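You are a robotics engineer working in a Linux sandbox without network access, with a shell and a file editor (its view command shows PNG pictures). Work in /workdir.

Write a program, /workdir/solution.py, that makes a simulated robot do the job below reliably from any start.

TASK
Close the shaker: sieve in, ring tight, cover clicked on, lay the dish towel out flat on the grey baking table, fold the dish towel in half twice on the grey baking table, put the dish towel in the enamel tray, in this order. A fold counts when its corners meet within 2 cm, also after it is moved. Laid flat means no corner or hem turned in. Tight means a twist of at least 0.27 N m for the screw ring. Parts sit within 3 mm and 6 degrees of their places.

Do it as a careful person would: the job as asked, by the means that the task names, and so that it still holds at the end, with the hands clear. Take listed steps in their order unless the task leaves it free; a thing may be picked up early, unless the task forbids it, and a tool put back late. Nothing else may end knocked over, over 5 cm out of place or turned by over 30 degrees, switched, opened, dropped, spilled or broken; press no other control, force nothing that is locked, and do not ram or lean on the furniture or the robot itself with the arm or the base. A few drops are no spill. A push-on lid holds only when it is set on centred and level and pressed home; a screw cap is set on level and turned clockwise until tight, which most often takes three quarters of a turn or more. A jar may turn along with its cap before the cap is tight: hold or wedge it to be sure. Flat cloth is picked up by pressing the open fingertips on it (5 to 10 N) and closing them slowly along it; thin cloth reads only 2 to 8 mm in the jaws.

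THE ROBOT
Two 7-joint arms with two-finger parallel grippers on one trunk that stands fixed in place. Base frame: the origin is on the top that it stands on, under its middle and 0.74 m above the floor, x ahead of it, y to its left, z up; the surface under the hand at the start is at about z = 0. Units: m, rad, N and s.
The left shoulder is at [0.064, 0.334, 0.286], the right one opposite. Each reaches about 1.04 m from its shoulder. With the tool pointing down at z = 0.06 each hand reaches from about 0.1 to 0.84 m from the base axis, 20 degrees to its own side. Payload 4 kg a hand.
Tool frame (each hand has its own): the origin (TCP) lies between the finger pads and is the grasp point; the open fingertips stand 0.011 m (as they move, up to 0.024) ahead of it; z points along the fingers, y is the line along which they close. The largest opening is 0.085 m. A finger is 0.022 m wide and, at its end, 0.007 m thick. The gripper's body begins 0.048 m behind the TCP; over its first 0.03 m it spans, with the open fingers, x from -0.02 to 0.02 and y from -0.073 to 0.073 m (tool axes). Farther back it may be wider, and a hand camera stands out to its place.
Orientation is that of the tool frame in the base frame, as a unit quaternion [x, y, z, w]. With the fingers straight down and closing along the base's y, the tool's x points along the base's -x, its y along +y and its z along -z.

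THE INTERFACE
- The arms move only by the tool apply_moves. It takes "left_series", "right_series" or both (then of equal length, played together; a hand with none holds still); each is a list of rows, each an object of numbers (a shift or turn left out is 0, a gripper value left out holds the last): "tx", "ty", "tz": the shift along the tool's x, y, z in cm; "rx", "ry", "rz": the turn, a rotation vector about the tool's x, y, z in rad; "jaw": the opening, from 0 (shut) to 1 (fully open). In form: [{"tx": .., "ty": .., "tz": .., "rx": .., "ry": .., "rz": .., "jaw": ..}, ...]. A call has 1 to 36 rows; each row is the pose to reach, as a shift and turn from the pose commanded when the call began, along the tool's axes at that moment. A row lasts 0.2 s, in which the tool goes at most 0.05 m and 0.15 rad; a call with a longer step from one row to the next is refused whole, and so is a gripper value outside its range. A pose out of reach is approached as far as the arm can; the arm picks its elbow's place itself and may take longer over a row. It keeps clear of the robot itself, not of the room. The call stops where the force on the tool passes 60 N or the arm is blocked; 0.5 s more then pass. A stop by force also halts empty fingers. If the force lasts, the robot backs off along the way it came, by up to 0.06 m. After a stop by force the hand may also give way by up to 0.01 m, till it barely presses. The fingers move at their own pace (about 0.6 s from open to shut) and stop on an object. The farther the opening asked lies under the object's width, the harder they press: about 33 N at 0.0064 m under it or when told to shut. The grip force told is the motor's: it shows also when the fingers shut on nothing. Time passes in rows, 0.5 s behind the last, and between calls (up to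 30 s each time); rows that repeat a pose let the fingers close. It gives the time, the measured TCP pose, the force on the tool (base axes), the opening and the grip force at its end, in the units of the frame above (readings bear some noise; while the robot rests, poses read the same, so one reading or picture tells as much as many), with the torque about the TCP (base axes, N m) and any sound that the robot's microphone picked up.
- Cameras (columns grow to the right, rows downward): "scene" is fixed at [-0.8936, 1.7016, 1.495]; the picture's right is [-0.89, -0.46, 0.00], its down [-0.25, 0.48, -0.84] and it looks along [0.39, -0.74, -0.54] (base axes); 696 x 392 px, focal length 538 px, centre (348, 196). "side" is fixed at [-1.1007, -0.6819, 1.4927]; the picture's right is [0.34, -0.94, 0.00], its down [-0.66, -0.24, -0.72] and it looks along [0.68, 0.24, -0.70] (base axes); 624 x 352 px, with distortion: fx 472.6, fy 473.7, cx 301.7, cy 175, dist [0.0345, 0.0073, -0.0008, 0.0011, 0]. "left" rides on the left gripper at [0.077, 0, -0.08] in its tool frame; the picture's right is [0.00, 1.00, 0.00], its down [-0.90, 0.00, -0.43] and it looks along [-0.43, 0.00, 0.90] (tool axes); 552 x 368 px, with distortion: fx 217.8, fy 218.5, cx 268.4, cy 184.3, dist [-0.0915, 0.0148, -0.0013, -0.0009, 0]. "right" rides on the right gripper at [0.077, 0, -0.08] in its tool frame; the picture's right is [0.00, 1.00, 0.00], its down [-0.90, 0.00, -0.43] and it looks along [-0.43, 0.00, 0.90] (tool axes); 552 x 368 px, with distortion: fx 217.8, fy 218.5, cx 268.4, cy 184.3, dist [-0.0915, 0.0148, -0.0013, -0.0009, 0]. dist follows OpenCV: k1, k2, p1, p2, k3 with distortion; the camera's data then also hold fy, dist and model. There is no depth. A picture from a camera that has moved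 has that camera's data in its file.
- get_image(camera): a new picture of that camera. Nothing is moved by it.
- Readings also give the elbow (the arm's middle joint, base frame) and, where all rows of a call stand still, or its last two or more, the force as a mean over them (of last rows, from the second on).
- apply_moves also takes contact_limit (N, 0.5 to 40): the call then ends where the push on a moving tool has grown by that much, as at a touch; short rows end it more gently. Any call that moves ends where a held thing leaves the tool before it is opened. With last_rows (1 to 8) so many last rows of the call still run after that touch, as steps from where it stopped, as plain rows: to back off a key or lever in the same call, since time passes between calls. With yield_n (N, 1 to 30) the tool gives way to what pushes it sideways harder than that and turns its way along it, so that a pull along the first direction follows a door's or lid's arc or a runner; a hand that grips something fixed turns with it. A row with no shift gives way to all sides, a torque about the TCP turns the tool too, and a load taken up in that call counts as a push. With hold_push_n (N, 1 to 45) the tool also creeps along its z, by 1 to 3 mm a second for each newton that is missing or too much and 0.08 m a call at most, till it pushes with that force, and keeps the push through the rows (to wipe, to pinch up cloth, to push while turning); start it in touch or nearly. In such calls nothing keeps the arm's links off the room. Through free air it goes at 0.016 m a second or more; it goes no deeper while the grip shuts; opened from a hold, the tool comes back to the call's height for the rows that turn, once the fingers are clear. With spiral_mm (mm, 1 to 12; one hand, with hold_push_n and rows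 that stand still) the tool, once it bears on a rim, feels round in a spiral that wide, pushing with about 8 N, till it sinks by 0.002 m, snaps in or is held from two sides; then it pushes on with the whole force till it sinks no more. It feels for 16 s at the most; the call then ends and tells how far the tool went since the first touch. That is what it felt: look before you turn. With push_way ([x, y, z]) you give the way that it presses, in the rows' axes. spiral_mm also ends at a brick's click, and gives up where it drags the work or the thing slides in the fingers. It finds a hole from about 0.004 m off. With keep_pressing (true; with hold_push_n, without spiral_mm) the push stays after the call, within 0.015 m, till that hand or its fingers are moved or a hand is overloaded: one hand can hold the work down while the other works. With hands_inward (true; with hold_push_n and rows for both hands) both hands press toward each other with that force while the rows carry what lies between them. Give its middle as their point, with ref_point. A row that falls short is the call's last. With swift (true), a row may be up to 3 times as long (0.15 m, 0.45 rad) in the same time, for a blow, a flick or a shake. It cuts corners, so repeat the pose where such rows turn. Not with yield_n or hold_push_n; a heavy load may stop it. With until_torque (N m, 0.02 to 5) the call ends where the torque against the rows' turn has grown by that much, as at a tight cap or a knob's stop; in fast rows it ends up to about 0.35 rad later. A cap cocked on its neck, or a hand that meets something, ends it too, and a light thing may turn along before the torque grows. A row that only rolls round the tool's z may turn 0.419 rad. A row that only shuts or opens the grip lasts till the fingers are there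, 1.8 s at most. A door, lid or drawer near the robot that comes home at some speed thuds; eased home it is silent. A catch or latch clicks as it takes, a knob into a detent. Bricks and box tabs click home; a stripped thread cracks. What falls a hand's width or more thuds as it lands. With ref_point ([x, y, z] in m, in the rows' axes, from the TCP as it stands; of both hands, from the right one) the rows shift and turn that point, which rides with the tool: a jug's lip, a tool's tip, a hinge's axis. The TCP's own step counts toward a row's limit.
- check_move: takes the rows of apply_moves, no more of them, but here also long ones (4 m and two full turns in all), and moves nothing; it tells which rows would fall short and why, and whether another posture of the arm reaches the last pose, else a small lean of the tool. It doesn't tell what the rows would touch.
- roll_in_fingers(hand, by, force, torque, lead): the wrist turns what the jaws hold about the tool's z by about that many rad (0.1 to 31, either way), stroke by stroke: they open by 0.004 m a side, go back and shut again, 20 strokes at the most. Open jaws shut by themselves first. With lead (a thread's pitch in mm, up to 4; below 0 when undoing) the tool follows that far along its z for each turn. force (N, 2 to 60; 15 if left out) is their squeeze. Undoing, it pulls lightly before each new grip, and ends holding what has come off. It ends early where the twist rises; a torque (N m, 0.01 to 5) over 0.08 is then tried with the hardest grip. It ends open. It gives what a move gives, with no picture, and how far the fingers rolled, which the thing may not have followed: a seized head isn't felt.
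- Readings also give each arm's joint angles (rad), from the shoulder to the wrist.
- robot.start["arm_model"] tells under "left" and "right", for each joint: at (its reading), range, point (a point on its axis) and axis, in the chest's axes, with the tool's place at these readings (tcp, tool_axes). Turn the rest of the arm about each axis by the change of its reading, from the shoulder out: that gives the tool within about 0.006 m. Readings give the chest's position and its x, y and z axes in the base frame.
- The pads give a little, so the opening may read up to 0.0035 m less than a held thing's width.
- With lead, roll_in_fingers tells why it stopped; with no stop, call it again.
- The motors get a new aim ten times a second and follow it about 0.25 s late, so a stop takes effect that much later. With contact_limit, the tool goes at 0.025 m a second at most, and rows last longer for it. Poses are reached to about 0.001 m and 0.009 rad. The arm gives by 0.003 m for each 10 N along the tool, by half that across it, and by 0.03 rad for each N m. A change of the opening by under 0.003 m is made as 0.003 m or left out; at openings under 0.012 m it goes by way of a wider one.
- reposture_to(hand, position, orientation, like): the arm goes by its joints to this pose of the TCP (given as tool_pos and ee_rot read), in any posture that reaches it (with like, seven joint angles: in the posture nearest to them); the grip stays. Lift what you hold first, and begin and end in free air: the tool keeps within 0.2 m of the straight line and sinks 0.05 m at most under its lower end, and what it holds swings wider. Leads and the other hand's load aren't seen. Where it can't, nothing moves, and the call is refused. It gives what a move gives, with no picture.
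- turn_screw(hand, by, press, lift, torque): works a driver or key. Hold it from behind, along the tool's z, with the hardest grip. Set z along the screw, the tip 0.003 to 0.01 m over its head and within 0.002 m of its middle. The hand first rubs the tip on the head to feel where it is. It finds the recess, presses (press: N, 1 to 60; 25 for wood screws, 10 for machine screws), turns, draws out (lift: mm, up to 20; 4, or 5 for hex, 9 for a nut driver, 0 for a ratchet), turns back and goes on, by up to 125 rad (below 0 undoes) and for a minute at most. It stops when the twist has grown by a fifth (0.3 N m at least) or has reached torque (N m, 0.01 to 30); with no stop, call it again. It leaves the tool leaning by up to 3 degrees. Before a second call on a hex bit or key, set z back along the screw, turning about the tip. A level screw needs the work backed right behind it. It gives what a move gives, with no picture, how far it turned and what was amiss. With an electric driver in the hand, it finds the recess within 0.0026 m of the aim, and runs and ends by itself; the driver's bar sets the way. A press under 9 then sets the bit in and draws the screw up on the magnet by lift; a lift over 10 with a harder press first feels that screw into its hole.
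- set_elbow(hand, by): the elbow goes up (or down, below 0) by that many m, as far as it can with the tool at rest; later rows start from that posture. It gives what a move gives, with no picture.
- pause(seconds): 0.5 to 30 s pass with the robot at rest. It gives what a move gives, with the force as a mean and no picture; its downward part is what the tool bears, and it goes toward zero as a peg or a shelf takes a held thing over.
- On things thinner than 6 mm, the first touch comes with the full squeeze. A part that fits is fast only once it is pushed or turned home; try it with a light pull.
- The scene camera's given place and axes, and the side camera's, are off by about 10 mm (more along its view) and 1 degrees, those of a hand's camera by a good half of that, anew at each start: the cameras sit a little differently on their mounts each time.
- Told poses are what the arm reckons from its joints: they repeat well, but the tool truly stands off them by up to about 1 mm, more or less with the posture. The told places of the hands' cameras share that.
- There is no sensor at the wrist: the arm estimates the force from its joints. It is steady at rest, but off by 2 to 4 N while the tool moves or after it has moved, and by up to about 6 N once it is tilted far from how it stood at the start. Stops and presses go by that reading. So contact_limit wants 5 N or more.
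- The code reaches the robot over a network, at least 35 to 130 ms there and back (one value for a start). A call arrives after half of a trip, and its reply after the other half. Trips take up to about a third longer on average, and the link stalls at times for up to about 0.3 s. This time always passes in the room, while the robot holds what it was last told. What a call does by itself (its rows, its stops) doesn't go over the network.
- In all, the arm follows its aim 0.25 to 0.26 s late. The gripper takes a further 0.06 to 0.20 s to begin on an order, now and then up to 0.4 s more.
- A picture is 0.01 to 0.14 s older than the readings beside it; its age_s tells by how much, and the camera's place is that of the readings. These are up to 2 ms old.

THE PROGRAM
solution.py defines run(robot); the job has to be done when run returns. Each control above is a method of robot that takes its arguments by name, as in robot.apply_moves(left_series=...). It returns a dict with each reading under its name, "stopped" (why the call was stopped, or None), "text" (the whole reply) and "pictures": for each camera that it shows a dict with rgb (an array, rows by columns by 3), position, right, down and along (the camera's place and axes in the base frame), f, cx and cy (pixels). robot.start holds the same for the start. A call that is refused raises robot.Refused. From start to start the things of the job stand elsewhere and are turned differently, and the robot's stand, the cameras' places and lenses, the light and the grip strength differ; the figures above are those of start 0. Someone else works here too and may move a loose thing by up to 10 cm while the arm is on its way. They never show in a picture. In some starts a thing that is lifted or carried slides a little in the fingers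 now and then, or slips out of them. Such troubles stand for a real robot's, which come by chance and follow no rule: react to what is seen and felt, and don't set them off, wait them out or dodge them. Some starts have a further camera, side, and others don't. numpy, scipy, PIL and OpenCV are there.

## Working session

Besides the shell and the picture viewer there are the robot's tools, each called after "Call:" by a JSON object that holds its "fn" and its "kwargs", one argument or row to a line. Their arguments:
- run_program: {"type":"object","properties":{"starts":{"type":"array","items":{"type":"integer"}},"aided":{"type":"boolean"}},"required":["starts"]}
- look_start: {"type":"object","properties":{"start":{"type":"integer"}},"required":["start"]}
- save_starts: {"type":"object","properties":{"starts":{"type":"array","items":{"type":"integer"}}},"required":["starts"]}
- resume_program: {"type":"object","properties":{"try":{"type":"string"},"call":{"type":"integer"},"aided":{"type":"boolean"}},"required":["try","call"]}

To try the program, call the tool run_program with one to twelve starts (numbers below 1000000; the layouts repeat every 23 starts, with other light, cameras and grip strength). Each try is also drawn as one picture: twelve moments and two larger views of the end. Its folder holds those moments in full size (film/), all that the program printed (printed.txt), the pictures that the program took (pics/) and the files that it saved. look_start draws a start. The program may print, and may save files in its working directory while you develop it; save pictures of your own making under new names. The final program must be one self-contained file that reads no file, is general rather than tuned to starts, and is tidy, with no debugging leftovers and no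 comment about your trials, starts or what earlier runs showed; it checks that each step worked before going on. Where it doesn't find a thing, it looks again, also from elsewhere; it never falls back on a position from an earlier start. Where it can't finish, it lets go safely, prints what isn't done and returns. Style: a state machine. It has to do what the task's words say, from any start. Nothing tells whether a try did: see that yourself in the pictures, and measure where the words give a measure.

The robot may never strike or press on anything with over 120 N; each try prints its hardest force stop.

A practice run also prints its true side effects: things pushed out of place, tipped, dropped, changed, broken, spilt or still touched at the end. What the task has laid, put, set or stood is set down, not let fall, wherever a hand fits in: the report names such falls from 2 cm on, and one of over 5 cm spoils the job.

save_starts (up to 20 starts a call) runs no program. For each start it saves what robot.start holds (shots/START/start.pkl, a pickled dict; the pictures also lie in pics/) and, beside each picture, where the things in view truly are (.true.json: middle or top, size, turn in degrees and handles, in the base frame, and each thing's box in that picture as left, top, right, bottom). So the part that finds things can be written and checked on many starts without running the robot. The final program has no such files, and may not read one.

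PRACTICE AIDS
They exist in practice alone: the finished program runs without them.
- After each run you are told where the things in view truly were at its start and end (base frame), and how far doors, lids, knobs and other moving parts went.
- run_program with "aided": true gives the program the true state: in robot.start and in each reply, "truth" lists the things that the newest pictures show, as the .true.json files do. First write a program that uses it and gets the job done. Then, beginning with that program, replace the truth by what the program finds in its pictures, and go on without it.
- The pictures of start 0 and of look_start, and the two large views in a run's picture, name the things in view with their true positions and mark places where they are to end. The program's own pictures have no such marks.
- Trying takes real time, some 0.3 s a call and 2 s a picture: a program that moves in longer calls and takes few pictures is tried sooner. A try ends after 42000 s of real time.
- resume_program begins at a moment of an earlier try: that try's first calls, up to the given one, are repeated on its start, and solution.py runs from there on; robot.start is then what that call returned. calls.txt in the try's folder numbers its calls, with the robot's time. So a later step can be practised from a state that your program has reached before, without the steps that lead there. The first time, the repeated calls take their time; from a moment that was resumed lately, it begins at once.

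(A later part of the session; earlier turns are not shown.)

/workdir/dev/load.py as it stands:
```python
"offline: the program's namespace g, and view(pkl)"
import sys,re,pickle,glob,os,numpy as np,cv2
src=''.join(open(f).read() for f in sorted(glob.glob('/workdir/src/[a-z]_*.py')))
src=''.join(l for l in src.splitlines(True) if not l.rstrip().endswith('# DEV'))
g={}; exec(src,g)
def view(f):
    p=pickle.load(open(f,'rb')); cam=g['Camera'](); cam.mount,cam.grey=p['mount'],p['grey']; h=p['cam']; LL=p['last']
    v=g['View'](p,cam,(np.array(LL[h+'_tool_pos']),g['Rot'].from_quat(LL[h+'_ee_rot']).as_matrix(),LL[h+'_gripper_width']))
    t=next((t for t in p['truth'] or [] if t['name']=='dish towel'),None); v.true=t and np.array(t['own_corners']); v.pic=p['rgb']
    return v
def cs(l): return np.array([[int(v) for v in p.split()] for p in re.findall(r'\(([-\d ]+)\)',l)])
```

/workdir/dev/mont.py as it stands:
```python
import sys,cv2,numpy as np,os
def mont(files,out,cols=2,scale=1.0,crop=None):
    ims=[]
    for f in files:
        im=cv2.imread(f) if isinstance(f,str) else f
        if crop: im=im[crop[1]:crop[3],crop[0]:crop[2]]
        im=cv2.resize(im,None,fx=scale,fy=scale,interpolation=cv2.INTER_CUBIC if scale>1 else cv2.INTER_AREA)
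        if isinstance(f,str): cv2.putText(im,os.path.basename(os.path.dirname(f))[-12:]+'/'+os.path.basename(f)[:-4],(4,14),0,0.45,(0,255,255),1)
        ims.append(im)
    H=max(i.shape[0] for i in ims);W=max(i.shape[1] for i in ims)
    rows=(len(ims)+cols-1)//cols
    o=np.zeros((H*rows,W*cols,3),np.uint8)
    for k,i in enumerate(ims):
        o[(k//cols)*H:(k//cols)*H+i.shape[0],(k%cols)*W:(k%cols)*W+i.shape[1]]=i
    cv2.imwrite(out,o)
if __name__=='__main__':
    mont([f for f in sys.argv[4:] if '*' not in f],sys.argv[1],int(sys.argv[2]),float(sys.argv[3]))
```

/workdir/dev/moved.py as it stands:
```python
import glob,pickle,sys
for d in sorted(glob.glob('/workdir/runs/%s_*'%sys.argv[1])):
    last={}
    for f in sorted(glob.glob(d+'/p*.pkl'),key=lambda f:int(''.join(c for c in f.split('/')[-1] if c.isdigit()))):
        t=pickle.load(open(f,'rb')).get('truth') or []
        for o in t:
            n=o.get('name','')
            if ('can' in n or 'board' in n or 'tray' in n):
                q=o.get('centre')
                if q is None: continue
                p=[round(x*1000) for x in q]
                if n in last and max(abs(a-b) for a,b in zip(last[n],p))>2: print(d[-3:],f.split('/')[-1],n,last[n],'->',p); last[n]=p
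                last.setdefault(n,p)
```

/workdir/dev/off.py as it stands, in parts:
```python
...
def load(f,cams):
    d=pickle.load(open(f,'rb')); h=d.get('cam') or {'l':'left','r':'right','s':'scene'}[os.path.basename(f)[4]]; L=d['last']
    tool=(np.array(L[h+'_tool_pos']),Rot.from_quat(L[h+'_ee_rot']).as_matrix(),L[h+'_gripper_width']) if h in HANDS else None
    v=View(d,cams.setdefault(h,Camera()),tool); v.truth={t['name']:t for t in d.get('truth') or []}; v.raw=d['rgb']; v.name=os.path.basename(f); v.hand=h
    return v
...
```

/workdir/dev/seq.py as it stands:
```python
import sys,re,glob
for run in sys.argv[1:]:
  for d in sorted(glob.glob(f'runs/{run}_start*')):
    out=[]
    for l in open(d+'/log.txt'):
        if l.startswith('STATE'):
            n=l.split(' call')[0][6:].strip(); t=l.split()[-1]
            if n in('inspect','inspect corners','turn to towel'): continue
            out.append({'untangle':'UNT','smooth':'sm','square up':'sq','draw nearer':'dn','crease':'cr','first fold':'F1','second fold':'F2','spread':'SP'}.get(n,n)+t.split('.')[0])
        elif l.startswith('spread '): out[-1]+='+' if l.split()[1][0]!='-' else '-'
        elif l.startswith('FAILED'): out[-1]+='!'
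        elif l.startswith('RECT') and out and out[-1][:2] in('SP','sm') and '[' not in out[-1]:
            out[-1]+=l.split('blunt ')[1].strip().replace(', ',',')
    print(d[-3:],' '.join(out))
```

```bash
cd /workdir; python3 dev/seq.py 145 2>&1 | cut -c1-700; grep -H "FAILED" runs/145_start*/log.txt | sed 's/runs.145_start//; s/.log.txt//' | cut -c1-150
```

```text
420 look round0 sieve34 ring65 cover172 UNT238 SP317+[17,3,4,5] sm349[4,4,4,5] sq379 sq394 cr409 dn421 F1430 inspect half464 F2477 find tray503 inspect quarter507 put away516 inspect tray534
421 look round0 sieve28 ring60 cover165 UNT233 SP317+[14,8,16,4] sm353[6,9,7,3] SP424+[3,18,7,15] sm461[4,6,6,16] SP499-[13,10,15,5] sm533[5,10,9,6] dn578 cr588 F1600 inspect half632 F2646 find tray671 inspect quarter676! UNT684 SP763+ SP797+[3,30,5,24] sm821[5,18,5,23] SP888-[21,6,5,4] sm922[6,5,5,5] sq972 cr989
422 look round0 sieve34 ring83 cover180!!!! cover218!!!! cover221!!!! cover224!!!! cover227!!!! cover231!!!! cover234!!!! cover237
423 look round0 sieve35 ring61 cover189 UNT257 SP333+[23,3,26,4] sm373[4,5,26,2] SP419-[6,24,7,12] sm448[5,4,7,6] cr490 sq502 F1518 inspect half552 F2566 find tray592 inspect quarter597 put away605 inspect tray627! take out638 SP725+[2,30,58,6] SP759-![6,39,41,6] SP782-[5,8,20,3] sm810[7,7,16,6] SP855-[4,21,5,8] sm888[4,21,5,3] SP936+[2,6,17,5] sm960[3,8,20,6] SP985-
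424 look round0 sieve35 ring64 cover174 UNT242 SP323+! SP352+[2,15,1,1] sm391[4,7,2,1] dn432 sq442 cr458 sq471 F1486 inspect half518 F2533 find tray559 inspect quarter563! UNT574 UNT714 UNT854 SP938+! SP978+
425 look round0 sieve36!!!! sieve163! sieve172! sieve200! sieve230! sieve260! sieve295! sieve324
426 look round0 sieve35 ring61 cover171 UNT243 SP294+[3,4,6,23] sm329[7,5,5,33] SP355-[23,8,10,4] sm387[3,10,3,6] SP441-[7,15,1,14] sm466[7,16,2,8] SP538+[7,1,12,5] sm578[3,2,7,5] cr620 F1633 inspect half664 F2678 find tray704 inspect quarter709 put away718 inspect tray736
427 look round0 sieve36 ring95 cover219 UNT290 SP374+[11,11,4,1] sm414[13,5,4,1] dn444 sq454 cr468 F1481 inspect half517 F2530 find tray558 inspect quarter564 put away574 inspect tray596
428 look round0 sieve35 ring66! ring95 cover215 UNT288 SP376+[6,5,1,4] sm417[7,5,1,4] sq450 cr466! SP480+[12,3,4,4] sm516[4,3,5,5] dn545 cr554 F1566 inspect half598! UNT616 SP693+ SP732-[2,17,7,7] SP764-[1,7,8,4] sm796[1,6,1,4] dn826 sq836 cr851 sq871 F1887 inspect half920! UNT933
429 look round0 sieve35 ring66 cover169 UNT238 UNT290 UNT372 SP465+[33,6,9,7] SP502+[1,13,7,26] sm540[3,7,5,27] SP601-[28,6,17,0] sm632[23,6,8,4] SP681+[1,9,7,18] sm718[4,4,5,21] SP760-[21,3,11,3] sm793[9,4,4,2] SP842+[1,9,5,17] sm879[1,2,4,17] SP917-[14,3,9,5] sm953
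430 look round0 sieve33 ring58! ring85 cover203 UNT297 SP372+[3,8,6,4] sm409[3,1,6,4] sq439 sq454 dn470 cr479 F1491 inspect half523! UNT535 UNT682 SP762+[36,1,14,9] sm795[8,1,13,9] SP863-[9,12,3,3] sm901[9,13,3,2] sq929 cr944 F1965 inspect half995!
431 look round0 sieve35 ring61 cover158 UNT229 SP313+ SP345- UNT378 SP507+[6,30,3,7] sm544[7,62,4,3] SP602+[11,4,20,5] sm631[0,2,17,5] dn685 sq695 cr710 F1723 inspect half759 F2774 find tray802 inspect quarter806 put away816 inspect tray834! take out846 SP928+[5,6,56,1] SP963-[1,17,7,8] sm994
421:FAILED inspect quarter the corners do not meet
422:FAILED cover a pose was out of reach
422:FAILED letting go a pose was out of reach
422:FAILED letting go a pose was out of reach
422:FAILED letting go a pose was out of reach
422:FAILED cover a pose was out of reach
422:FAILED letting go a pose was out of reach
422:FAILED letting go a pose was out of reach
422:FAILED letting go a pose was out of reach
422:FAILED cover a pose was out of reach
422:FAILED letting go a pose was out of reach
422:FAILED letting go a pose was out of reach
422:FAILED letting go a pose was out of reach
422:FAILED cover a pose was out of reach
422:FAILED letting go a pose was out of reach
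422:FAILED letting go a pose was out of reach
422:FAILED letting go a pose was out of reach
422:FAILED cover a pose was out of reach
422:FAILED letting go a pose was out of reach
422:FAILED letting go a pose was out of reach
422:FAILED letting go a pose was out of reach
422:FAILED cover a pose was out of reach
422:FAILED letting go a pose was out of reach
422:FAILED letting go a pose was out of reach
422:FAILED letting go a pose was out of reach
422:FAILED cover a pose was out of reach
422:FAILED letting go a pose was out of reach
422:FAILED letting go a pose was out of reach
422:FAILED letting go a pose was out of reach
423:FAILED inspect tray the corners lie 17 mm apart
423:FAILED spread the right fingers did not get the right layers (0.0 mm)
424:FAILED spread the right fingers did not get the right layers (8.1 mm)
424:FAILED inspect quarter a hem lies rolled or pleated
424:FAILED spread a pose was out of reach
425:FAILED sieve the sieve does not go on
425:FAILED letting go the can was not found
425:FAILED letting go the can was not found
425:FAILED letting go the can was not found
425:FAILED sieve stopped in row 5 (right hand): the held thing left the tool; the commanded pose is now the measured one
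425:FAILED sieve the can was not found
425:FAILED sieve the can was not found
425:FAILED sieve the can was not found
425:FAILED sieve reposture_to was refused: it found no way there; nothing moved
425:FAILED sieve the can was not found
428:FAILED ring the ring is not where it lay
428:FAILED crease the towel's edge is not in view
428:FAILED inspect half the corners lie 28 mm apart
428:FAILED inspect half the corners lie 27 mm apart
430:FAILED ring the ring is not where it lay
430:FAILED inspect half the corners lie 28 mm apart
430:FAILED inspect half the corners lie 19 mm apart
431:FAILED inspect tray the corners lie 20 mm apart
```

```bash
cd /workdir; awk '/STATE cover/{f=1} f{print}' runs/145_start422/log.txt | head -64 | cut -c1-330; python3 - <<'EOF'
import pickle,glob
f=sorted(glob.glob('/workdir/runs/145_start422/p*.pkl'))[-1]; d=pickle.load(open(f,'rb'))['last']; print(f,d['right_joint angles'],d['right_elbow'],d['right_ee_rot'])
EOF
```

```text
STATE cover call 96 t 180.8
97 check right hand would fall short: row 8, 9, 10, 11, 12 (row 8: joint 4 at its end (1 is at the shoulder); short by 0.006 m and 0.052 rad; no clear posture 
98 check right hand would fall short: row 7, 8, 9, 10, 11, 12 (row 7: joint 4 at its end (1 is at the shoulder); short by 0.012 m and 0.07 rad; no clear postur
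99 check right hand would fall short: row 7, 8, 9, 10, 11 (row 7: joint 4 at its end (1 is at the shoulder); short by 0.004 m and 0.035 rad; no clear posture r
100 check right hand would fall short: row 10, 11, 12, 13, 14 (row 10: joint 4 at its end (1 is at the shoulder); short by 0.009 m and 0.105 rad; no clear postu
101 check right hand would fall short: row 6, 7, 8, 9, 10, 11 (row 6: joint 4 at its end (1 is at the shoulder); short by 0.006 m and 0.035 rad; no clear postur
102 check right hand would fall short: row 9, 10, 11, 12, 13, 14 (row 9: joint 4 at its end (1 is at the shoulder); short by 0.02 m and 0.122 rad; no clear post
103 check right hand would fall short: row 9, 10, 11 (row 9: joint 4 at its end (1 is at the shoulder); short by 0.008 m and 0.07 rad; no clear posture reaches 
104 check right hand would fall short: row 8, 9, 10, 11, 12, 13, 14 (row 8: joint 4 at its end (1 is at the shoulder); short by 0.003 m and 0.035 rad; no clear 
grip plan cover cost 0.66 z [-0.0052, 0.4594, -0.8882] x [0.0013, 0.8882, 0.4594] room 0.0167
106 apply t=188.3(4) r [0.119, 0.0284, 0.0709] F[-0.2, -0.6, 0.2] w0.0716 g0
107 pic p107r
sight cover [0.1182, 0.0596, 0.011] score 0.45 share 0.98 true [0.118, 0.055, 0.016]
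108 apply t=189.2(0) r [0.1177, 0.0396, 0.0481] F[0.6, -1.6, 1.5] w0.0716 g0
109 apply t=191.9(1) r [0.1193, 0.0498, 0.032] F[0.2, -0.6, 0.4] w0.0716 g0
110 apply t=193.5(1) r [0.1174, 0.0499, 0.03] F[0.1, -0.6, 0.9] w0.0480 g17
111 apply t=195.1(2) r [0.1194, 0.0284, 0.1749] F[-0.9, -0.4, -1.3] w0.0480 g17
112 apply t=197.2(3) r [0.2999, -0.0006, 0.2397] F[-1.5, 0.4, -0.2] w0.0480 g17
113 repos t=204.5(10) r [0.2999, -0.0, 0.2405] F[-0.5, -1.7, -0.9] w0.0480 g17
114 apply t=206.4(2) r [0.1847, 0.1206, 0.1742] F[1.0, -1.1, 0.5] w0.0480 g18
115 check right hand would fall short: row 2, 3 (row 2: the arm would meet the other arm; short by 0.025 m and 0.035 rad; no clear posture reaches the last pose
116 check right hand would fall short: row 6, 7 (row 6: the arm would meet the other arm; short by 0.006 m and 0.035 rad; another posture of the arm reaches the
117 check right hand would fall short: row 7, 8, 9, 10 (row 7: the arm would meet the other arm; short by 0.011 m and 0.087 rad; no clear posture reaches the la
119 apply t=210.5(5) r [0.1154, 0.2198, 0.0492] F[-0.6, -0.1, 2.0] w0.0480 g18
120 apply t=212.7(3) r [0.1161, 0.2199, 0.0337] F[0.1, -0.7, 2.3] w0.0480 g17
    | stopped in row 8 (right hand): the force on the tool changed by as much as was asked; the commanded pose now lies on the row's line, as far along as the tool got
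121 apply t=214.5(1) r [0.1161, 0.2199, 0.0337] F[0.2, -0.5, 2.0] w0.0623 g0
122 apply t=216.2(1) r [0.1158, 0.22, 0.16] F[0.1, -1.4, -0.3] w0.0623 g0
    | right hand out of reach, approached as far as the arm can: row 5 (row 5: the arm would meet the other arm; short by 0.005 m and 0.0 rad)
FAILED cover a pose was out of reach
123 apply t=216.9(0) r [0.1159, 0.2202, 0.1607] F[0.3, -1.6, 0.0] w0.0623 g0
    | right hand out of reach, approached as far as the arm can: row 1 (row 1: the arm would meet the other arm; short by 0.014 m and 0.0 rad)
FAILED letting go a pose was out of reach
124 apply t=217.7(0) r [0.1159, 0.2201, 0.1609] F[0.2, -1.6, 0.0] w0.0623 g0
    | right hand out of reach, approached as far as the arm can: row 1 (row 1: the arm would meet the other arm; short by 0.014 m and 0.0 rad)
FAILED letting go a pose was out of reach
125 apply t=218.5(0) r [0.1159, 0.2201, 0.1608] F[0.3, -1.6, 0.0] w0.0623 g0
    | right hand out of reach, approached as far as the arm can: row 1 (row 1: the arm would meet the other arm; short by 0.014 m and 0.0 rad)
FAILED letting go a pose was out of reach
STATE cover call 125 t 218.5
126 apply t=219.3(0) r [0.1159, 0.2201, 0.1608] F[0.3, -1.5, 0.0] w0.0623 g0
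    | right hand out of reach, approached as far as the arm can: row 1 (row 1: the arm would meet the other arm; short by 0.014 m and 0.0 rad)
FAILED cover a pose was out of reach
127 apply t=220.0(0) r [0.1159, 0.2201, 0.1608] F[0.2, -1.6, -0.1] w0.0623 g0
    | right hand out of reach, approached as far as the arm can: row 1 (row 1: the arm would meet the other arm; short by 0.014 m and 0.0 rad)
FAILED letting go a pose was out of reach
128 apply t=220.8(0) r [0.1159, 0.2201, 0.1608] F[0.2, -1.6, -0.1] w0.0623 g0
    | right hand out of reach, approached as far as the arm can: row 1 (row 1: the arm would meet the other arm; short by 0.014 m and 0.0 rad)
FAILED letting go a pose was out of reach
129 apply t=221.6(0) r [0.1159, 0.2201, 0.1608] F[0.2, -1.5, 0.0] w0.0623 g0
    | right hand out of reach, approached as far as the arm can: row 1 (row 1: the arm would meet the other arm; short by 0.014 m and 0.0 rad)
FAILED letting go a pose was out of reach
STATE cover call 129 t 221.6
130 apply t=222.4(0) r [0.1159, 0.2201, 0.1608] F[0.3, -1.5, -0.1] w0.0623 g0
    | right hand out of reach, approached as far as the arm can: row 1 (row 1: the arm would meet the other arm; short by 0.014 m and 0.0 rad)
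FAILED cover a pose was out of reach
131 apply t=223.1(0) r [0.1159, 0.2201, 0.1608] F[0.1, -1.5, -0.1] w0.0623 g0
    | right hand out of reach, approached as far as the arm can: row 1 (row 1: the arm would meet the other arm; short by 0.014 m and 0.0 rad)
FAILED letting go a pose was out of reach
132 apply t=223.9(0) r [0.1159, 0.2201, 0.1608] F[0.2, -1.5, -0.1] w0.0623 g0
    | right hand out of reach, approached as far as the arm can: row 1 (row 1: the arm would meet the other arm; short by 0.014 m and 0.0 rad)
FAILED letting go a pose was out of reach
133 apply t=224.7(0) r [0.1159, 0.2201, 0.1608] F[0.3, -1.5, -0.1] w0.0623 g0
    | right hand out of reach, approached as far as the arm can: row 1 (row 1: the arm would meet the other arm; short by 0.014 m and 0.0 rad)
/workdir/runs/145_start422/p107r.pkl [0.459, 1.183, -1.494, 2.534, 1.911, 1.161, -1.569] [0.412, -0.1691, 0.4499] [0.686, 0.688, 0.164, -0.168]
```

```bash
cd /workdir; awk '/STATE sieve/{f=1} f{print} /FAILED/{exit}' runs/145_start425/log.txt | cut -c1-300; grep -m6 search runs/145_start425/log.txt | cut -c1-200
```

```text
STATE sieve call 24 t 36.4
grip plan sieve cost 0.09 z [0.3011, 0.301, -0.9048] x [0.6398, 0.6399, 0.4257] room 0.0103
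26 apply t=44.8(1) r [0.2145, 0.2325, 0.09] F[-0.9, -2.0, -1.5] w0.0620 g0
27 pic p027r
sight sieve [0.2181, 0.2353, 0.0101] score 0.51 share 0.96 true [0.218, 0.235, 0.022]
28 apply t=45.8(0) r [0.2156, 0.2328, 0.0651] F[-1.2, -1.4, -0.5] w0.0620 g0
29 apply t=48.2(1) r [0.2158, 0.2329, 0.0433] F[-0.5, -0.7, 1.0] w0.0620 g0
30 apply t=50.0(2) r [0.2147, 0.2325, 0.0449] F[-0.2, -0.2, 0.0] w0.0400 g24
31 apply t=51.6(2) r [0.1789, 0.1954, 0.1744] F[-0.9, 0.1, -2.2] w0.0400 g24
32 apply t=53.5(2) r [0.1477, 0.0788, 0.1616] F[-0.3, 1.7, -0.7] w0.0400 g24
33 pic p033r
held sieve [-0.0142, -0.0001, 0.0401] was [-0.0108, 0.0, 0.0333] [0.4251, -0.0001, -0.9051] 0.9259
sight can [0.1948, 0.1254, 0.0101] score 0.64 share 1.00 true [0.195, 0.125, 0.055]
34 apply t=55.0(2) r [0.1926, 0.1226, 0.1469] F[-1.0, -0.8, 1.0] w0.0400 g25
35 apply t=56.1(1) r [0.191, 0.1221, 0.1472] F[-0.6, -0.2, 1.0] w0.0400 g25
36 apply t=58.3(2) r [0.192, 0.1222, 0.1245] F[-1.3, -0.5, 0.2] w0.0400 g24
set sieve False short -0.0088 off [0.0002, -0.0001] true {'centre': [0.195, 0.125, 0.101], 'yaw': -178.0, 'tilt': 0} {'centre': [0.195, 0.125, 0.055], 'yaw': -90.0, 'tilt': 0}
37 apply t=61.1(3) r [0.1946, 0.0601, 0.1695] F[0.2, -0.8, -0.1] w0.0400 g24
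38 pic p038r
held sieve [-0.0142, 0.0001, 0.0402] was [-0.0142, -0.0001, 0.0401] [0.4263, 0.0003, -0.9046] 0.963
sight can [0.1949, 0.1254, 0.0103] score 0.64 share 1.00 true [0.195, 0.125, 0.055]
39 apply t=62.7(1) r [0.1943, 0.1212, 0.1479] F[-0.2, 0.0, 0.0] w0.0400 g25
40 apply t=63.7(1) r [0.1954, 0.1214, 0.1477] F[-0.1, 0.5, -0.5] w0.0400 g24
41 apply t=65.9(2) r [0.1948, 0.121, 0.124] F[-0.5, 0.1, 0.3] w0.0400 g24
set sieve False short -0.0094 off [0.0, -0.0004] true {'centre': [0.195, 0.125, 0.101], 'yaw': -133.0, 'tilt': 0} {'centre': [0.195, 0.125, 0.055], 'yaw': -90.0, 'tilt': 0}
42 apply t=69.5(4) r [0.1323, 0.1051, 0.1693] F[-0.5, 0.2, -0.3] w0.0400 g24
43 pic p043r
held sieve [-0.0147, -0.0, 0.0404] was [-0.0142, 0.0001, 0.0402] [0.4263, 0.0003, -0.9046] 0.9615
sight can [0.1947, 0.1253, 0.0104] score 0.65 share 1.00 true [0.195, 0.125, 0.055]
44 apply t=71.1(1) r [0.1912, 0.124, 0.1478] F[0.3, -1.3, -0.7] w0.0400 g25
45 apply t=73.3(2) r [0.1912, 0.1235, 0.1252] F[-1.4, -0.5, -0.2] w0.0400 g25
set sieve False short -0.0086 off [0.0001, -0.0005] true {'centre': [0.195, 0.125, 0.102], 'yaw': 155.0, 'tilt': 0} {'centre': [0.195, 0.125, 0.055], 'yaw': -90.0, 'tilt': 0}
46 apply t=75.9(3) r [0.1646, 0.067, 0.1698] F[-0.5, -1.0, -0.4] w0.0400 g25
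47 pic p047r
held sieve [-0.0151, -0.0002, 0.0409] was [-0.0147, -0.0, 0.0404] [0.4263, 0.0003, -0.9046] 0.9231
sight can [0.1945, 0.1249, 0.0103] score 0.64 share 1.00 true [0.195, 0.125, 0.055]
48 apply t=77.5(1) r [0.1929, 0.1214, 0.1485] F[-0.4, 0.5, -1.0] w0.0400 g25
49 apply t=79.8(2) r [0.1928, 0.1214, 0.1264] F[-1.2, -1.1, 3.1] w0.0400 g24
set sieve False short -0.008 off [-0.0, -0.0] true {'centre': [0.195, 0.125, 0.103], 'yaw': -160.0, 'tilt': 0} {'centre': [0.195, 0.125, 0.055], 'yaw': -90.0, 'tilt': 0}
FAILED sieve the sieve does not go on
search can [0.1946, 0.1255, 0.0104] [0.0001, 0.0, 1.0] score 0.69 share 0.97
search sieve [0.1946, 0.1254, 0.0887] [0.0001, -0.0001, 1.0] score 0.61 share 0.98
search ring [0.008, 0.1571, 0.0093] [-0.315, -0.0002, 0.9491] score 0.74 share 0.94
search cover [0.1033, 0.0964, 0.0113] [-0.0002, -0.0001, 1.0] score 0.63 share 1.00
search sieve [0.217, 0.235, 0.0114] [0.0001, 0.0002, 1.0] score 0.68 share 0.90
search can [-0.0279, 0.0511, -0.0001] [0.0001, 0.0, 1.0] score 0.32 share 0.28
```

```bash
cd /workdir; awk '/FAILED sieve the sieve does/{f=1} f{print} /held thing left/{n++; if(n>1)exit}' runs/145_start425/log.txt | grep -v " pic " | cut -c1-200 | awk 'NR<16 || NR>44' | head -70; grep -h "^held" runs/145_start*/log.txt runs/118_start*/log.txt | awk '{print $2,$3,$5,"was",$7,$9,$13}' | tr -d '[],' | sort | awk '{printf "%s %.1f %.1f | ", substr($1,1,1), ($3-$6)*1000, $7*100} END{print ""}'; grep -h "^set " runs/145_start*/log.txt runs/118_start*/log.txt | awk '{printf "%s %s %.1f | ", substr($2,1,1), substr($3,1,1), $5*1000} END{print ""}'
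```

```text
FAILED sieve the sieve does not go on
50 apply t=80.8(1) r [0.1931, 0.121, 0.1741] F[-0.7, 0.2, -3.5] w0.0400 g24
52 apply t=81.7(0) l [0.4498, 0.3993, 0.2497] F[-0.1, 0.4, -1.2] w0.0853 g0
54 apply t=83.7(2) r [0.2644, 0.1313, 0.1999] F[-0.6, -0.9, -2.5] w0.0400 g24
57 apply t=86.5(3) r [0.1347, 0.12, 0.201] F[0.9, 0.2, -1.7] w0.0400 g25
60 apply t=89.3(3) r [0.1942, 0.0406, 0.1998] F[-1.9, 2.2, -2.9] w0.0400 g24
search can [-0.0279, 0.0511, -0.0001] [0.0001, 0.0, 1.0] score 0.32 share 0.28
search can [0.1356, 0.0378, 0.0] [0.0, 0.0, 1.0] score 0.31 share 0.38
search can [0.0394, 0.1432, 0.0119] [0.0, -0.0, 1.0] score 0.31 share 0.20
search can [0.0117, 0.0179, 0.0] [0.0, -0.0, 1.0] score 0.29 share 0.19
search sieve [0.0845, 0.0224, 0.0788] [-0.0, -0.0, 1.0] score 0.28 share 0.26
search sieve [0.0526, 0.0487, 0.0788] [-0.0, -0.0, 1.0] score 0.28 share 0.25
search sieve [0.0212, 0.0285, 0.079] [0.0, 0.0, 1.0] score 0.28 share 0.28
search sieve [0.0326, 0.053, 0.0787] [-0.0, 0.0, 1.0] score 0.27 share 0.28
63 apply t=94.6(3) r [0.3348, 0.2403, 0.2194] F[0.3, -0.2, -2.4] w0.0400 g24
99 apply t=131.9(3) r [0.1347, 0.1197, 0.201] F[0.9, 0.3, -3.6] w0.0400 g24
102 apply t=134.3(2) r [0.1948, 0.0399, 0.1994] F[-1.8, 2.1, -2.1] w0.0400 g25
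search can [0.0643, -0.001, 0.0001] [0.0, 0.0, 1.0] score 0.33 share 0.38
search can [0.01, -0.0564, 0.0001] [-0.0, 0.0, 1.0] score 0.31 share 0.39
search can [0.0462, 0.0155, 0.0001] [-0.0, 0.0, 1.0] score 0.30 share 0.38
search can [-0.0291, 0.0506, -0.0002] [0.0, 0.0, 1.0] score 0.30 share 0.35
search sieve [0.0601, -0.0008, 0.0793] [0.0, 0.0, 1.0] score 0.31 share 0.28
search sieve [0.0264, -0.0092, 0.0787] [0.0, 0.0, 1.0] score 0.31 share 0.28
search sieve [0.0473, 0.0157, 0.0789] [-0.0, 0.0, 1.0] score 0.31 share 0.34
search sieve [0.0267, 0.0082, 0.0791] [0.0, -0.0, 1.0] score 0.30 share 0.24
FAILED letting go the can was not found
104 apply t=140.7(7) r [0.1948, 0.0402, 0.1992] F[-1.7, 2.2, -2.2] w0.0396 g24
106 apply t=141.7(1) l [0.4499, 0.4004, 0.2501] F[0.0, 0.0, -0.7] w0.0853 g0
108 apply t=143.4(2) r [0.2644, 0.1304, 0.1995] F[-0.6, -1.0, -3.3] w0.0396 g25
111 apply t=145.8(2) r [0.1344, 0.1196, 0.2006] F[0.5, -0.9, -2.1] w0.0396 g24
114 apply t=148.5(3) r [0.195, 0.0412, 0.2] F[-0.3, -0.6, -3.3] w0.0396 g24
search can [-0.0302, 0.0493, 0.0001] [-0.0, -0.0, 1.0] score 0.34 share 0.40
search can [0.0394, 0.1392, 0.0119] [0.0001, -0.0, 1.0] score 0.32 share 0.21
search can [0.1366, 0.0374, 0.0] [0.0, 0.0, 1.0] score 0.30 share 0.39
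search can [0.0844, 0.0217, -0.0001] [-0.0, 0.0, 1.0] score 0.29 share 0.28
search sieve [0.023, 0.0299, 0.0793] [0.0, 0.0, 1.0] score 0.29 share 0.24
search sieve [0.0854, 0.0227, 0.0787] [-0.0, 0.0, 1.0] score 0.29 share 0.32
search sieve [0.0333, 0.0528, 0.0788] [-0.0, 0.0, 1.0] score 0.28 share 0.25
search sieve [-0.0219, 0.0519, 0.0792] [0.0001, -0.0, 1.0] score 0.27 share 0.40
117 apply t=153.9(3) r [0.3351, 0.2399, 0.2186] F[-0.3, -1.4, -2.6] w0.0396 g24
120 apply t=156.4(2) r [0.3328, -0.0097, 0.2201] F[-1.5, 1.2, -3.2] w0.0396 g24
123 apply t=158.5(2) r [0.2655, 0.1311, 0.1995] F[-0.4, -1.5, -2.9] w0.0396 g24
126 apply t=160.9(2) r [0.1344, 0.1193, 0.2006] F[0.9, -0.6, -2.7] w0.0396 g25
129 apply t=163.2(2) r [0.1941, 0.0394, 0.2006] F[-1.4, 0.4, -4.3] w0.0396 g24
search can [0.06, -0.0, 0.0002] [-0.0, 0.0, 1.0] score 0.32 share 0.29
search can [-0.0233, 0.0517, -0.0002] [-0.0, 0.0, 1.0] score 0.32 share 0.33
search can [0.0125, 0.0593, 0.0] [-0.0, -0.0, 1.0] score 0.30 share 0.12
search can [0.0113, -0.0559, 0.0] [-0.0, 0.0, 1.0] score 0.30 share 0.38
search sieve [0.0615, 0.0001, 0.0792] [-0.0, 0.0, 1.0] score 0.30 share 0.26
search sieve [0.1212, 0.0117, 0.0788] [-0.0, 0.0, 1.0] score 0.30 share 0.17
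search sieve [0.0466, 0.0158, 0.0781] [0.0, 0.0, 1.0] score 0.30 share 0.35
search sieve [0.0279, -0.0079, 0.0792] [0.0, 0.0, 1.0] score 0.30 share 0.24
FAILED letting go the can was not found
STATE sieve call 130 t 163.2
132 apply t=170.9(2) r [0.2655, 0.1306, 0.1988] F[-1.0, -0.9, -1.4] w0.0328 g0
    | stopped in row 5 (right hand): the held thing left the tool; the commanded pose is now the measured one
FAILED sieve stopped in row 5 (right hand): the held thing left the tool; the commanded pose is now the measured one
c -1.1 64.7 | c -0.5 85.3 | c 0.8 89.7 | c -0.4 76.5 | c 0.2 88.6 | c -0.3 85.3 | c 0.0 88.2 | c 0.3 85.7 | c 0.5 91.2 | c -0.8 90.3 | c 1.1 80.7 | c -0.1 88.6 | c -0.3 100.0 | c 0.5 85.3 | c 0.7 84.4 | c 0.8 83.3 | c 0.8 94.4 | c 0.9 94.3 | c 0.0 94.1 | c 1.7 88.6 | c 0.1 94.1 | c 0.6 80.7 | r 1.3 100.0 | r 0.2 100.0 | r -0.1 100.0 | r 0.2 100.0 | r 0.1 94.4 | r 0.7 97.2 | r 0.7 100.0 | r -0.4 100.0 | r 0.2 97.2 | r 0.6 100.0 | r 0.4 94.4 | r 0.2 100.0 | r 0.7 100.0 | r 1.2 91.7 | r 0.3 100.0 | r 1.0 96.9 | r 0.9 100.0 | r 0.3 94.3 | r 0.8 100.0 | r 0.7 100.0 | r 0.5 100.0 | r 0.6 100.0 | r 0.3 100.0 | s 0.5 96.3 | s 1.6 100.0 | s 1.1 100.0 | s 0.9 88.9 | s -0.2 100.0 | s 0.3 92.3 | s 0.6 92.3 | s 0.3 100.0 | s 0.4 96.7 | s 1.1 75.0 | s 0.5 91.7 | s 0.7 100.0 | s 0.8 100.0 | s 0.8 82.1 | s 0.5 100.0 | s 0.6 87.5 | s 0.8 90.9 | s 1.1 82.8 | s 2.7 92.9 | s 0.0 100.0 | s 1.1 100.0 | s 2.6 100.0 | s 3.1 100.0 | s 6.8 92.6 | s 0.1 96.3 | s 0.2 96.2 | s 0.5 92.3 | 
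s T -1.7 | r T -0.6 | c T -1.3 | s T -0.8 | r T -0.8 | c T -0.7 | s T -0.3 | r T -0.1 | s T -2.6 | r T -1.1 | c T -2.3 | s T -1.9 | r T -0.6 | c T -1.7 | s F -8.8 | s F -9.4 | s F -8.6 | s F -8.0 | s T -0.5 | r T -0.4 | c T 0.1 | s T -1.9 | r T -0.4 | c T -1.6 | s T -2.6 | r T -1.5 | c T -3.2 | s T -1.7 | r T -0.0 | c T -1.4 | s T -2.7 | r T -1.6 | c T -2.6 | s T -1.2 | r T 0.3 | c T -0.7 | s T -2.1 | r T -1.3 | c T -3.4 | s T -2.7 | r T 3.0 | c T -1.9 | s T -0.9 | r T -1.0 | c T -2.6 | s T -1.8 | r T -1.5 | c T -3.3 | s T -3.4 | r T -1.8 | c T -3.4 | s T -1.8 | r T -1.4 | c T -3.5 | s T -2.6 | r T -1.4 | c T -6.8 | s T -1.8 | r T -0.8 | c T 0.0 | s T -1.4 | r T 1.3 | c T -1.3 | s T -1.9 | r T -1.0 | c T -0.9 | s T -0.6 | r T -0.4 | c T -1.9 | s T -2.2 | r T -1.7 | c T -3.5 | 
```

```bash
cd /workdir; sed -n 70,189p src/c_parts.py; python3 dev/mont.py /tmp/a.png 3 0.9 runs/145_start425/p033r.png runs/145_start425/p05[0-9]r.png
```

```text
    return Board(values[6:])


class Part:
    """A round part. Its pose is the middle of its underside and its axis.

    rims: (radius, height) of the circles that show as edges; foot: radius it stands on;
    grip: (width, height of the fingertips); lands, seat: its underside's height over the can's, set on and driven home."""

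    def __init__(self, name, radius, height, rims, foot, grip=None, lands=0, seat=0):
        self.name, self.radius, self.height, self.rims = name, radius, height, rims
        self.foot, self.grip, self.lands, self.seat = foot, grip, lands, seat

    def resting(self, board, points):
        """The poses in which the part lies at these places: on the board, on the table or across the edge."""
        beyond, way = board.beyond(points)
        tilt = np.full(beyond.shape, 0.4)
        for _ in range(6):
            span = self.foot + (beyond - self.height / 2 * np.sin(tilt)) / np.cos(tilt)
            tilt = np.arcsin(np.clip(BOARD_TOP / np.maximum(span, 1e-3), 0, 0.6))
        tilt = np.where((beyond > 0) & (beyond < self.foot) & (self is not CAN), tilt, 0)[..., None]
        axis = Z * np.cos(tilt) + way * np.sin(tilt)
        height = np.where(beyond[..., None] <= 0, BOARD_TOP, self.foot * np.sin(tilt))
        return (points - axis * self.height / 2) * [1, 1, 0] + Z * height, axis

    def slack(self, board, base):
        """How far the height and the tilt of a resting part may differ from what its place suggests."""
        on_edge = -0.007 < board.beyond(base)[0] < self.foot + 0.005 and self is not CAN
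        return (0.004, 0.15) if on_edge else (0.001, 0.003)

    def circle(self, base, axis, radius, height, count):
        """Points and tangents of a circle round the axis; base and axis may be arrays of poses."""
        first = unit(np.cross(Y, axis))[..., None, :]
        second = np.cross(axis[..., None, :], first)
        angles = np.linspace(0, 2 * PI, count, endpoint=False)[:, None]
        radial = first * np.cos(angles) + second * np.sin(angles)
        return (base + axis * height)[..., None, :] + radial * radius, second * np.cos(angles) - first * np.sin(angles)

    def solid(self, base, axis):
        return np.concatenate([self.circle(base, axis, self.radius, h, 12)[0] for h in (0, self.height)])

    def outline(self, base, axis, view, count=48):
        """The part's rim; of two rims, what lies outside the other as the view sees it."""
        circles = [self.circle(base, axis, radius, height, count) for radius, height in self.rims]
        shows = [np.ones(points.shape[:-1], bool) for points, _ in circles]
        for own, other in ((0, 1), (1, 0)) if len(circles) == 2 else ():
            points, (radius, height) = circles[own][0], self.rims[other]
            sight = view.place - points
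            rise = (height - self.rims[own][1]) / np.maximum((sight * axis[..., None, :]).sum(axis=-1), 1e-3)
            shows[own] = norm(points + sight * rise[..., None] - (base + axis * height)[..., None, :]) > radius + 0.0005
        return (*(np.concatenate(both, axis=-2) for both in zip(*circles)), np.concatenate(shows, axis=-1))

    def image(self, view):
        return view.colour[..., 1].copy() if self is RING else view.colour

    def looks(self, base, axis, view):
        """How well the colours inside the outline suit the part, from 0 to 1."""
        radius = {RING: 0.026, CAN: 0.025}.get(self, 0.6 * self.rims[0][0])
        pixels = view.project(self.circle(base, axis, radius, self.height, 8)[0])
        red, yellow, level = (sample(image, pixels) for image in (view.redness, view.yellowness, view.level))
        if self is RING:
            return np.clip((red - np.maximum(yellow, 0) - 0.2) / 0.3, 0, 1).mean(axis=-1)
        suits = np.clip((0.35 - np.abs(yellow) - np.abs(red)) / 0.15, 0, 1)
        if self is COVER:
            suits = suits * np.clip((level - 0.4) / 0.5, 0, 1) * np.clip(1.3 - 6 * level.std(axis=-1), 0, 1)[..., None]
        if self is SIEVE:
            suits = suits * np.clip((1.3 - level) / 0.5, 0.2, 1) * np.clip(level / 0.15, 0, 1)
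        return suits.mean(axis=-1)

    def evidence(self, bases, axes, views, solids=()):
        """For each pose, how well the pictures bear it out, from 0 to 1."""
        total = weight = 0
        for view in views:
            points, along, shows = self.outline(bases, axes, view, 20)
            pixels, normals = edge_normals(view, points, along)
            shows = shows * sample(view.clear(solids), pixels)
            image = cv2.GaussianBlur(self.image(view), (0, 0), 0.8)
            fall = sample(image, pixels - 1.5 * normals) - sample(image, pixels + 1.5 * normals)
            contrast = np.maximum(fall, 0) if self is RING else norm(fall)
            total += (contrast / (contrast + 0.1) * shows).sum(axis=-1) * self.looks(bases, axes, view)
            weight += shows.sum(axis=-1)
        return total / (weight + 6)

    def fit(self, base, axis, views, solids=(), reaches=(3, 2, 1.5), slack=(0.005, 0.1)):
        """Refine a pose; slack is how far its height and its tilt may be off. Also tells the share of edges found."""
        def pose(values):
            return values[:3], unit(axis + vec(*values[3:] * 10, 0))

        def prior(values):
            return (values - np.r_[base, 0, 0]) / [0.02, 0.02, slack[0], slack[1] / 10, slack[1] / 10] * 2

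        values, share = fit_outline(np.r_[base, 0, 0], lambda v, view: self.outline(*pose(v), view),
                                    [(v, self.image(v), v.clear(solids)) for v in views], reaches, prior)
        return (*pose(values), share)


CAN = Part('can', 0.028, 0.085, [(0.0263, 0.085)], 0.028)
SIEVE = Part('sieve', 0.026, 0.019, [(0.02, 0.018), (0.026, 0.0073)], 0.023, (0.040, 0.0102), 0.079, 0.079)
RING = Part('ring', 0.0305, 0.015, [(0.0302, 0.0138)], 0.0305, (0.061, 0.002), 0.079, 0.075)
COVER = Part('cover', 0.0245, 0.013, [(0.0241, 0.0122)], 0.0245, (0.049, 0.0025), 0.0955, 0.0895)
PARTS = (SIEVE, RING, COVER)


def grid(centre, reach, step):
    offsets = np.arange(-reach, reach + step / 2, step)
    return np.stack(np.meshgrid(centre[0] + offsets, centre[1] + offsets, [0.0]), axis=-1).reshape(-1, 3)


def search(part, views, bases, axes, slack, solids=()):
    """The pose near one of these that the pictures bear out best, and how well, from 0 to 1."""
    likely = sum(part.looks(bases, axes, view) for view in views) > 0.3 * len(views)
    bases, axes, found = bases[likely], axes[likely], []
    scores = part.evidence(bases, axes, views, solids) if likely.any() else np.zeros(1)
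    while len(found) < 4 and scores.max() > max([0.25] + [score for score, _ in found]):
        best = scores.argmax()
        base, axis, share = part.fit(bases[best], axes[best], views, solids, slack=slack(bases[best]))
        say('search', part.name, base, axis, 'score %.2f share %.2f' % (scores[best], share))  # DEV
        found.append((scores[best] * share, (base, axis)))
        scores[norm(bases - bases[best]) < 0.015] = 0
    return max(found, key=lambda fit: fit[0], default=(0, None))
```

View /tmp/a.png

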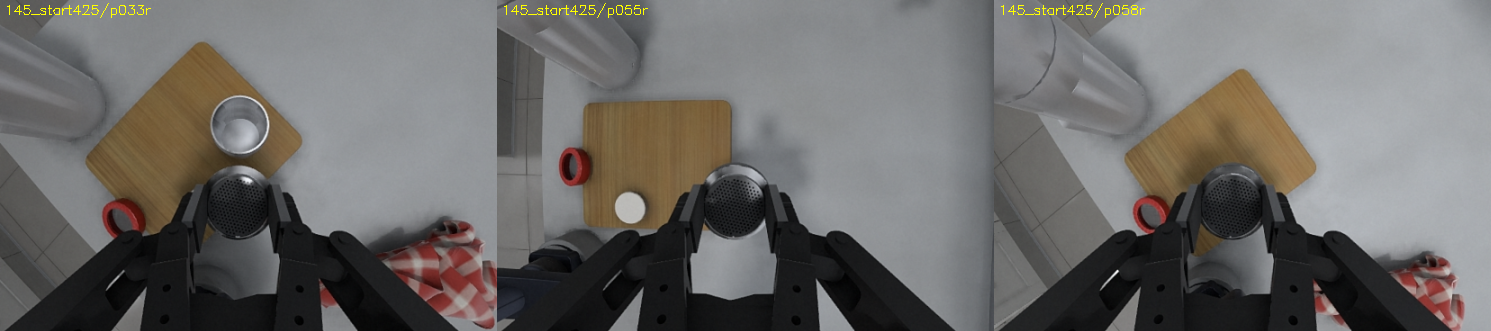

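```bash
cd /workdir; timeout 250 python3 dev/match.py 145 2>&1 | sed 's/145_start//' | cut -c1-150; python3 dev/ff.py 145 | cut -c4-200; timeout 100 python3 dev/moved.py 145 | awk '{c[$1]++; l[$1]=$0} END{for(k in c)print c[k],l[k]}' | sort -k2 | cut -c1-120
```

```text
420 half [1 1] match 0.96 gap 10 true2d 5 3d 5 [(5, 0, 3), (4, 5, 1)]
420 half [0 1] match 0.93 gap 4 true2d 4 3d 7 [(0, 4, 1), (4, 1, 6)]
420 quarter [0 0] match 0.96 gap 8 true2d 18 3d 21 [(-10, 13, 2), (-9, 17, 1), (1, 2, 12), (-8, 1, 9)]
420 tray [0 0] match 0.96 gap 9 true2d 14 3d 16 [(-12, 9, 7), (-10, 9, 5), (-1, 1, 15), (-10, 0, 12)]
421 half [1 1] match 0.95 gap 9 true2d 1 3d 8 [(5, -3, 9), (5, -2, 1)]
421 half [0 1] match 0.97 gap 10 true2d 11 3d 11 [(-7, -10, 1), (-2, 0, 5)]
423 half [0 1] match 0.84 gap 14 true2d 14 3d 14 [(-3, 11, 1), (9, 2, 4)]
423 half [1 1] match 0.97 gap 16 true2d 13 3d 13 [(6, 0, 6), (-2, 11, 1)]
423 quarter [1 0] match 0.93 gap 11 true2d 13 3d 17 [(-3, -7, 7), (2, 3, 18), (-3, 0, 1), (6, -9, 9)]
423 tray [1 0] match 0.95 gap 16 true2d 19 3d 23 [(-6, -13, 12), (2, 2, 20), (-3, -16, 5), (2, -18, 15)]
424 half [0 1] match 0.96 gap 4 true2d 4 3d 10 [(2, -4, 2), (1, 0, 12)]
424 half [1 1] match 0.96 gap 11 true2d 1 3d 6 [(2, 3, 8), (1, 3, 2)]
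424 quarter [1 0] match 0.77 gap 9 true2d 15 3d 26 [(-4, -6, 4), (9, 4, 25), (6, 0, 1), (5, 1, 2)]
426 half [1 1] match 0.95 gap 11 true2d 7 3d 7 [(6, 1, 7), (13, 3, 6)]
426 half [0 1] match 0.94 gap 8 true2d 6 3d 7 [(-6, 8, 7), (-2, 3, 11)]
426 quarter [0 0] match 0.96 gap 7 true2d 10 3d 12 [(-6, 7, 3), (0, 8, 1), (0, 2, 8), (-6, -1, 8)]
426 tray [0 0] match 0.95 gap 12 true2d 12 3d 12 [(-11, -5, 7), (-3, -8, 7), (-3, 3, 12), (-12, -5, 12)]
427 half [0 1] match 0.96 gap 2 true2d 3 3d 16 [(-2, 0, 1), (1, 1, 17)]
427 half [1 1] match 0.96 gap 4 true2d 3 3d 5 [(3, 3, 7), (1, 0, 3)]
427 quarter [1 0] match 0.93 gap 13 true2d 10 3d 15 [(-6, 4, 13), (4, 1, 13), (-5, 6, 1), (-5, 6, 10)]
427 tray [1 0] match 0.95 gap 5 true2d 12 3d 14 [(-9, 6, 14), (3, 2, 16), (-6, 1, 5), (-7, 4, 13)]
428 half [1 1] match 0.91 gap 5 true2d 4 3d 10 [(4, 2, 11), (4, -2, 1)]
428 half [0 1] match 0.94 gap 28 true2d 6 3d 17 [(-4, -24, 1), (2, -26, 17)]
428 half [0 0] match 0.96 gap 26 true2d 10 3d 11 [(5, -29, 10), (-5, -28, 5)]
430 half [0 1] match 0.96 gap 27 true2d 10 3d 20 [(-5, -31, 1), (5, -29, 19)]
430 half [0 1] match 0.93 gap 18 true2d 8 3d 17 [(-4, 7, 5), (4, 7, 20)]
431 half [1 1] match 0.96 gap 6 true2d 6 3d 7 [(2, -2, 5), (7, 3, 1)]
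431 half [0 1] match 0.95 gap 9 true2d 8 3d 8 [(-9, 5, 6), (-1, 1, 7)]
431 quarter [0 0] match 0.92 gap 12 true2d 11 3d 13 [(-4, -11, 3), (-1, -6, 1), (-1, 0, 10), (-8, -3, 12)]
431 tray [0 0] match 0.93 gap 20 true2d 23 3d 23 [(-11, -21, 10), (-6, -20, 5), (-3, 2, 14), (-11, -5, 20)]
 420 flat L [[296, 202], [634, 203]] R [[302, -290], [640, -285]] moved [[3, -8], [1, -7]] [[-3, -6, 0], [3, -2, 0]] then [[0, 0], [2, 5]] top-low [[1, 4, 4], [-3, 1, 10]]
 421 flat L [[303, 211], [631, 202]] R [[287, -275], [620, -279]] moved [[-3, -4], [0, 0]] [[-17, 7, 0], [-4, 6, 0]] then [[-3, 4], [2, 2]] top-low [[0, -4, 20], [-6, -9, 4]]
 423 flat L [[315, 205], [656, 197]] R [[300, -279], [641, -296]] moved [[-7, -5], [-6, -9]] [[-9, -3, 0], [-3, -7, 0]] then [[-1, 8], [-1, -5]] top-low [[18, -39, 30], [-6, -39, 8]]
 424 flat L [[314, 217], [650, 198]] R [[295, -278], [637, -289]] moved [[-2, -10], [-4, -8]] [[-8, -3, 0], [-1, 0, 0]] then [[0, 8], [5, 3]] top-low [[-2, -5, 12], [-1, 0, 9]]
 426 flat L [[320, 213], [653, 207]] R [[304, -272], [645, -280]] moved [[-6, -7], [0, -4]] [[-15, -1, 0], [2, 0, 0]] then [[0, 5], [0, 7]] top-low [[-7, 2, 2], [-7, 2, 6]]
 427 flat L [[288, 193], [623, 201]] R [[310, -300], [650, -280]] moved [[-6, -13], [-4, -4]] [[-12, -7, 0], [4, -1, 0]] then [[1, 6], [6, 1]] top-low [[3, -4, 19], [-3, -8, 17]]
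 428 flat L [[305, 212], [638, 200]] R [[290, -276], [632, -285]] moved [[-5, -13], [1, -5]] [[-10, -7, 0], [4, -4, 0]] then [[0, 2], [2, 8]] top-low [[0, -54, 11], [-3, -50, 13]]
 428 flat L [[306, 209], [646, 199]] R [[299, -282], [639, -293]] moved [[-2, -5], [-1, -1]] [[-2, 3, 0], [4, 2, 0]] then [[0, 6], [0, 16]] top-low [[10, 0, 7], [-1, -7, 24]]
 430 flat L [[305, 212], [643, 201]] R [[295, -281], [636, -285]] moved [[-2, -8], [1, -5]] [[-9, -2, 0], [6, -3, 0]] then [[2, 5], [2, 6]] top-low [[7, -55, 5], [-11, -52, 31]]
 430 flat L [[312, 206], [647, 201]] R [[312, -281], [651, -276]] moved [[-4, -9], [-2, -2]] [[-6, -3, 0], [4, -1, 0]] then [[3, 3], [1, 4]] top-low [[9, -7, 16], [1, 3, 8]]
 431 flat L [[305, 205], [638, 206]] R [[297, -283], [633, -280]] moved [[-1, -4], [4, -5]] [[-11, 8, 0], [4, -4, 0]] then [[1, 8], [0, 2]] top-low [[-5, 0, 4], [-10, 1, 5]]
1 421 p071l.pkl shaker can [195, 125, 55] -> [200, 124, 55]
1 422 p078r.pkl shaker can [195, 125, 55] -> [192, 127, 55]
1 423 p112r.pkl shaker can [195, 125, 55] -> [196, 122, 55]
1 424 p101r.pkl shaker can [195, 125, 55] -> [197, 122, 55]
25 425 p138r.pkl shaker can [194, 41, 120] -> [322, 59, 28]
1 429 p100r.pkl shaker can [195, 125, 55] -> [196, 128, 55]
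1 430 p107l.pkl shaker can [195, 125, 55] -> [198, 126, 55]
1 431 p100r.pkl shaker can [195, 125, 55] -> [196, 122, 55]
```

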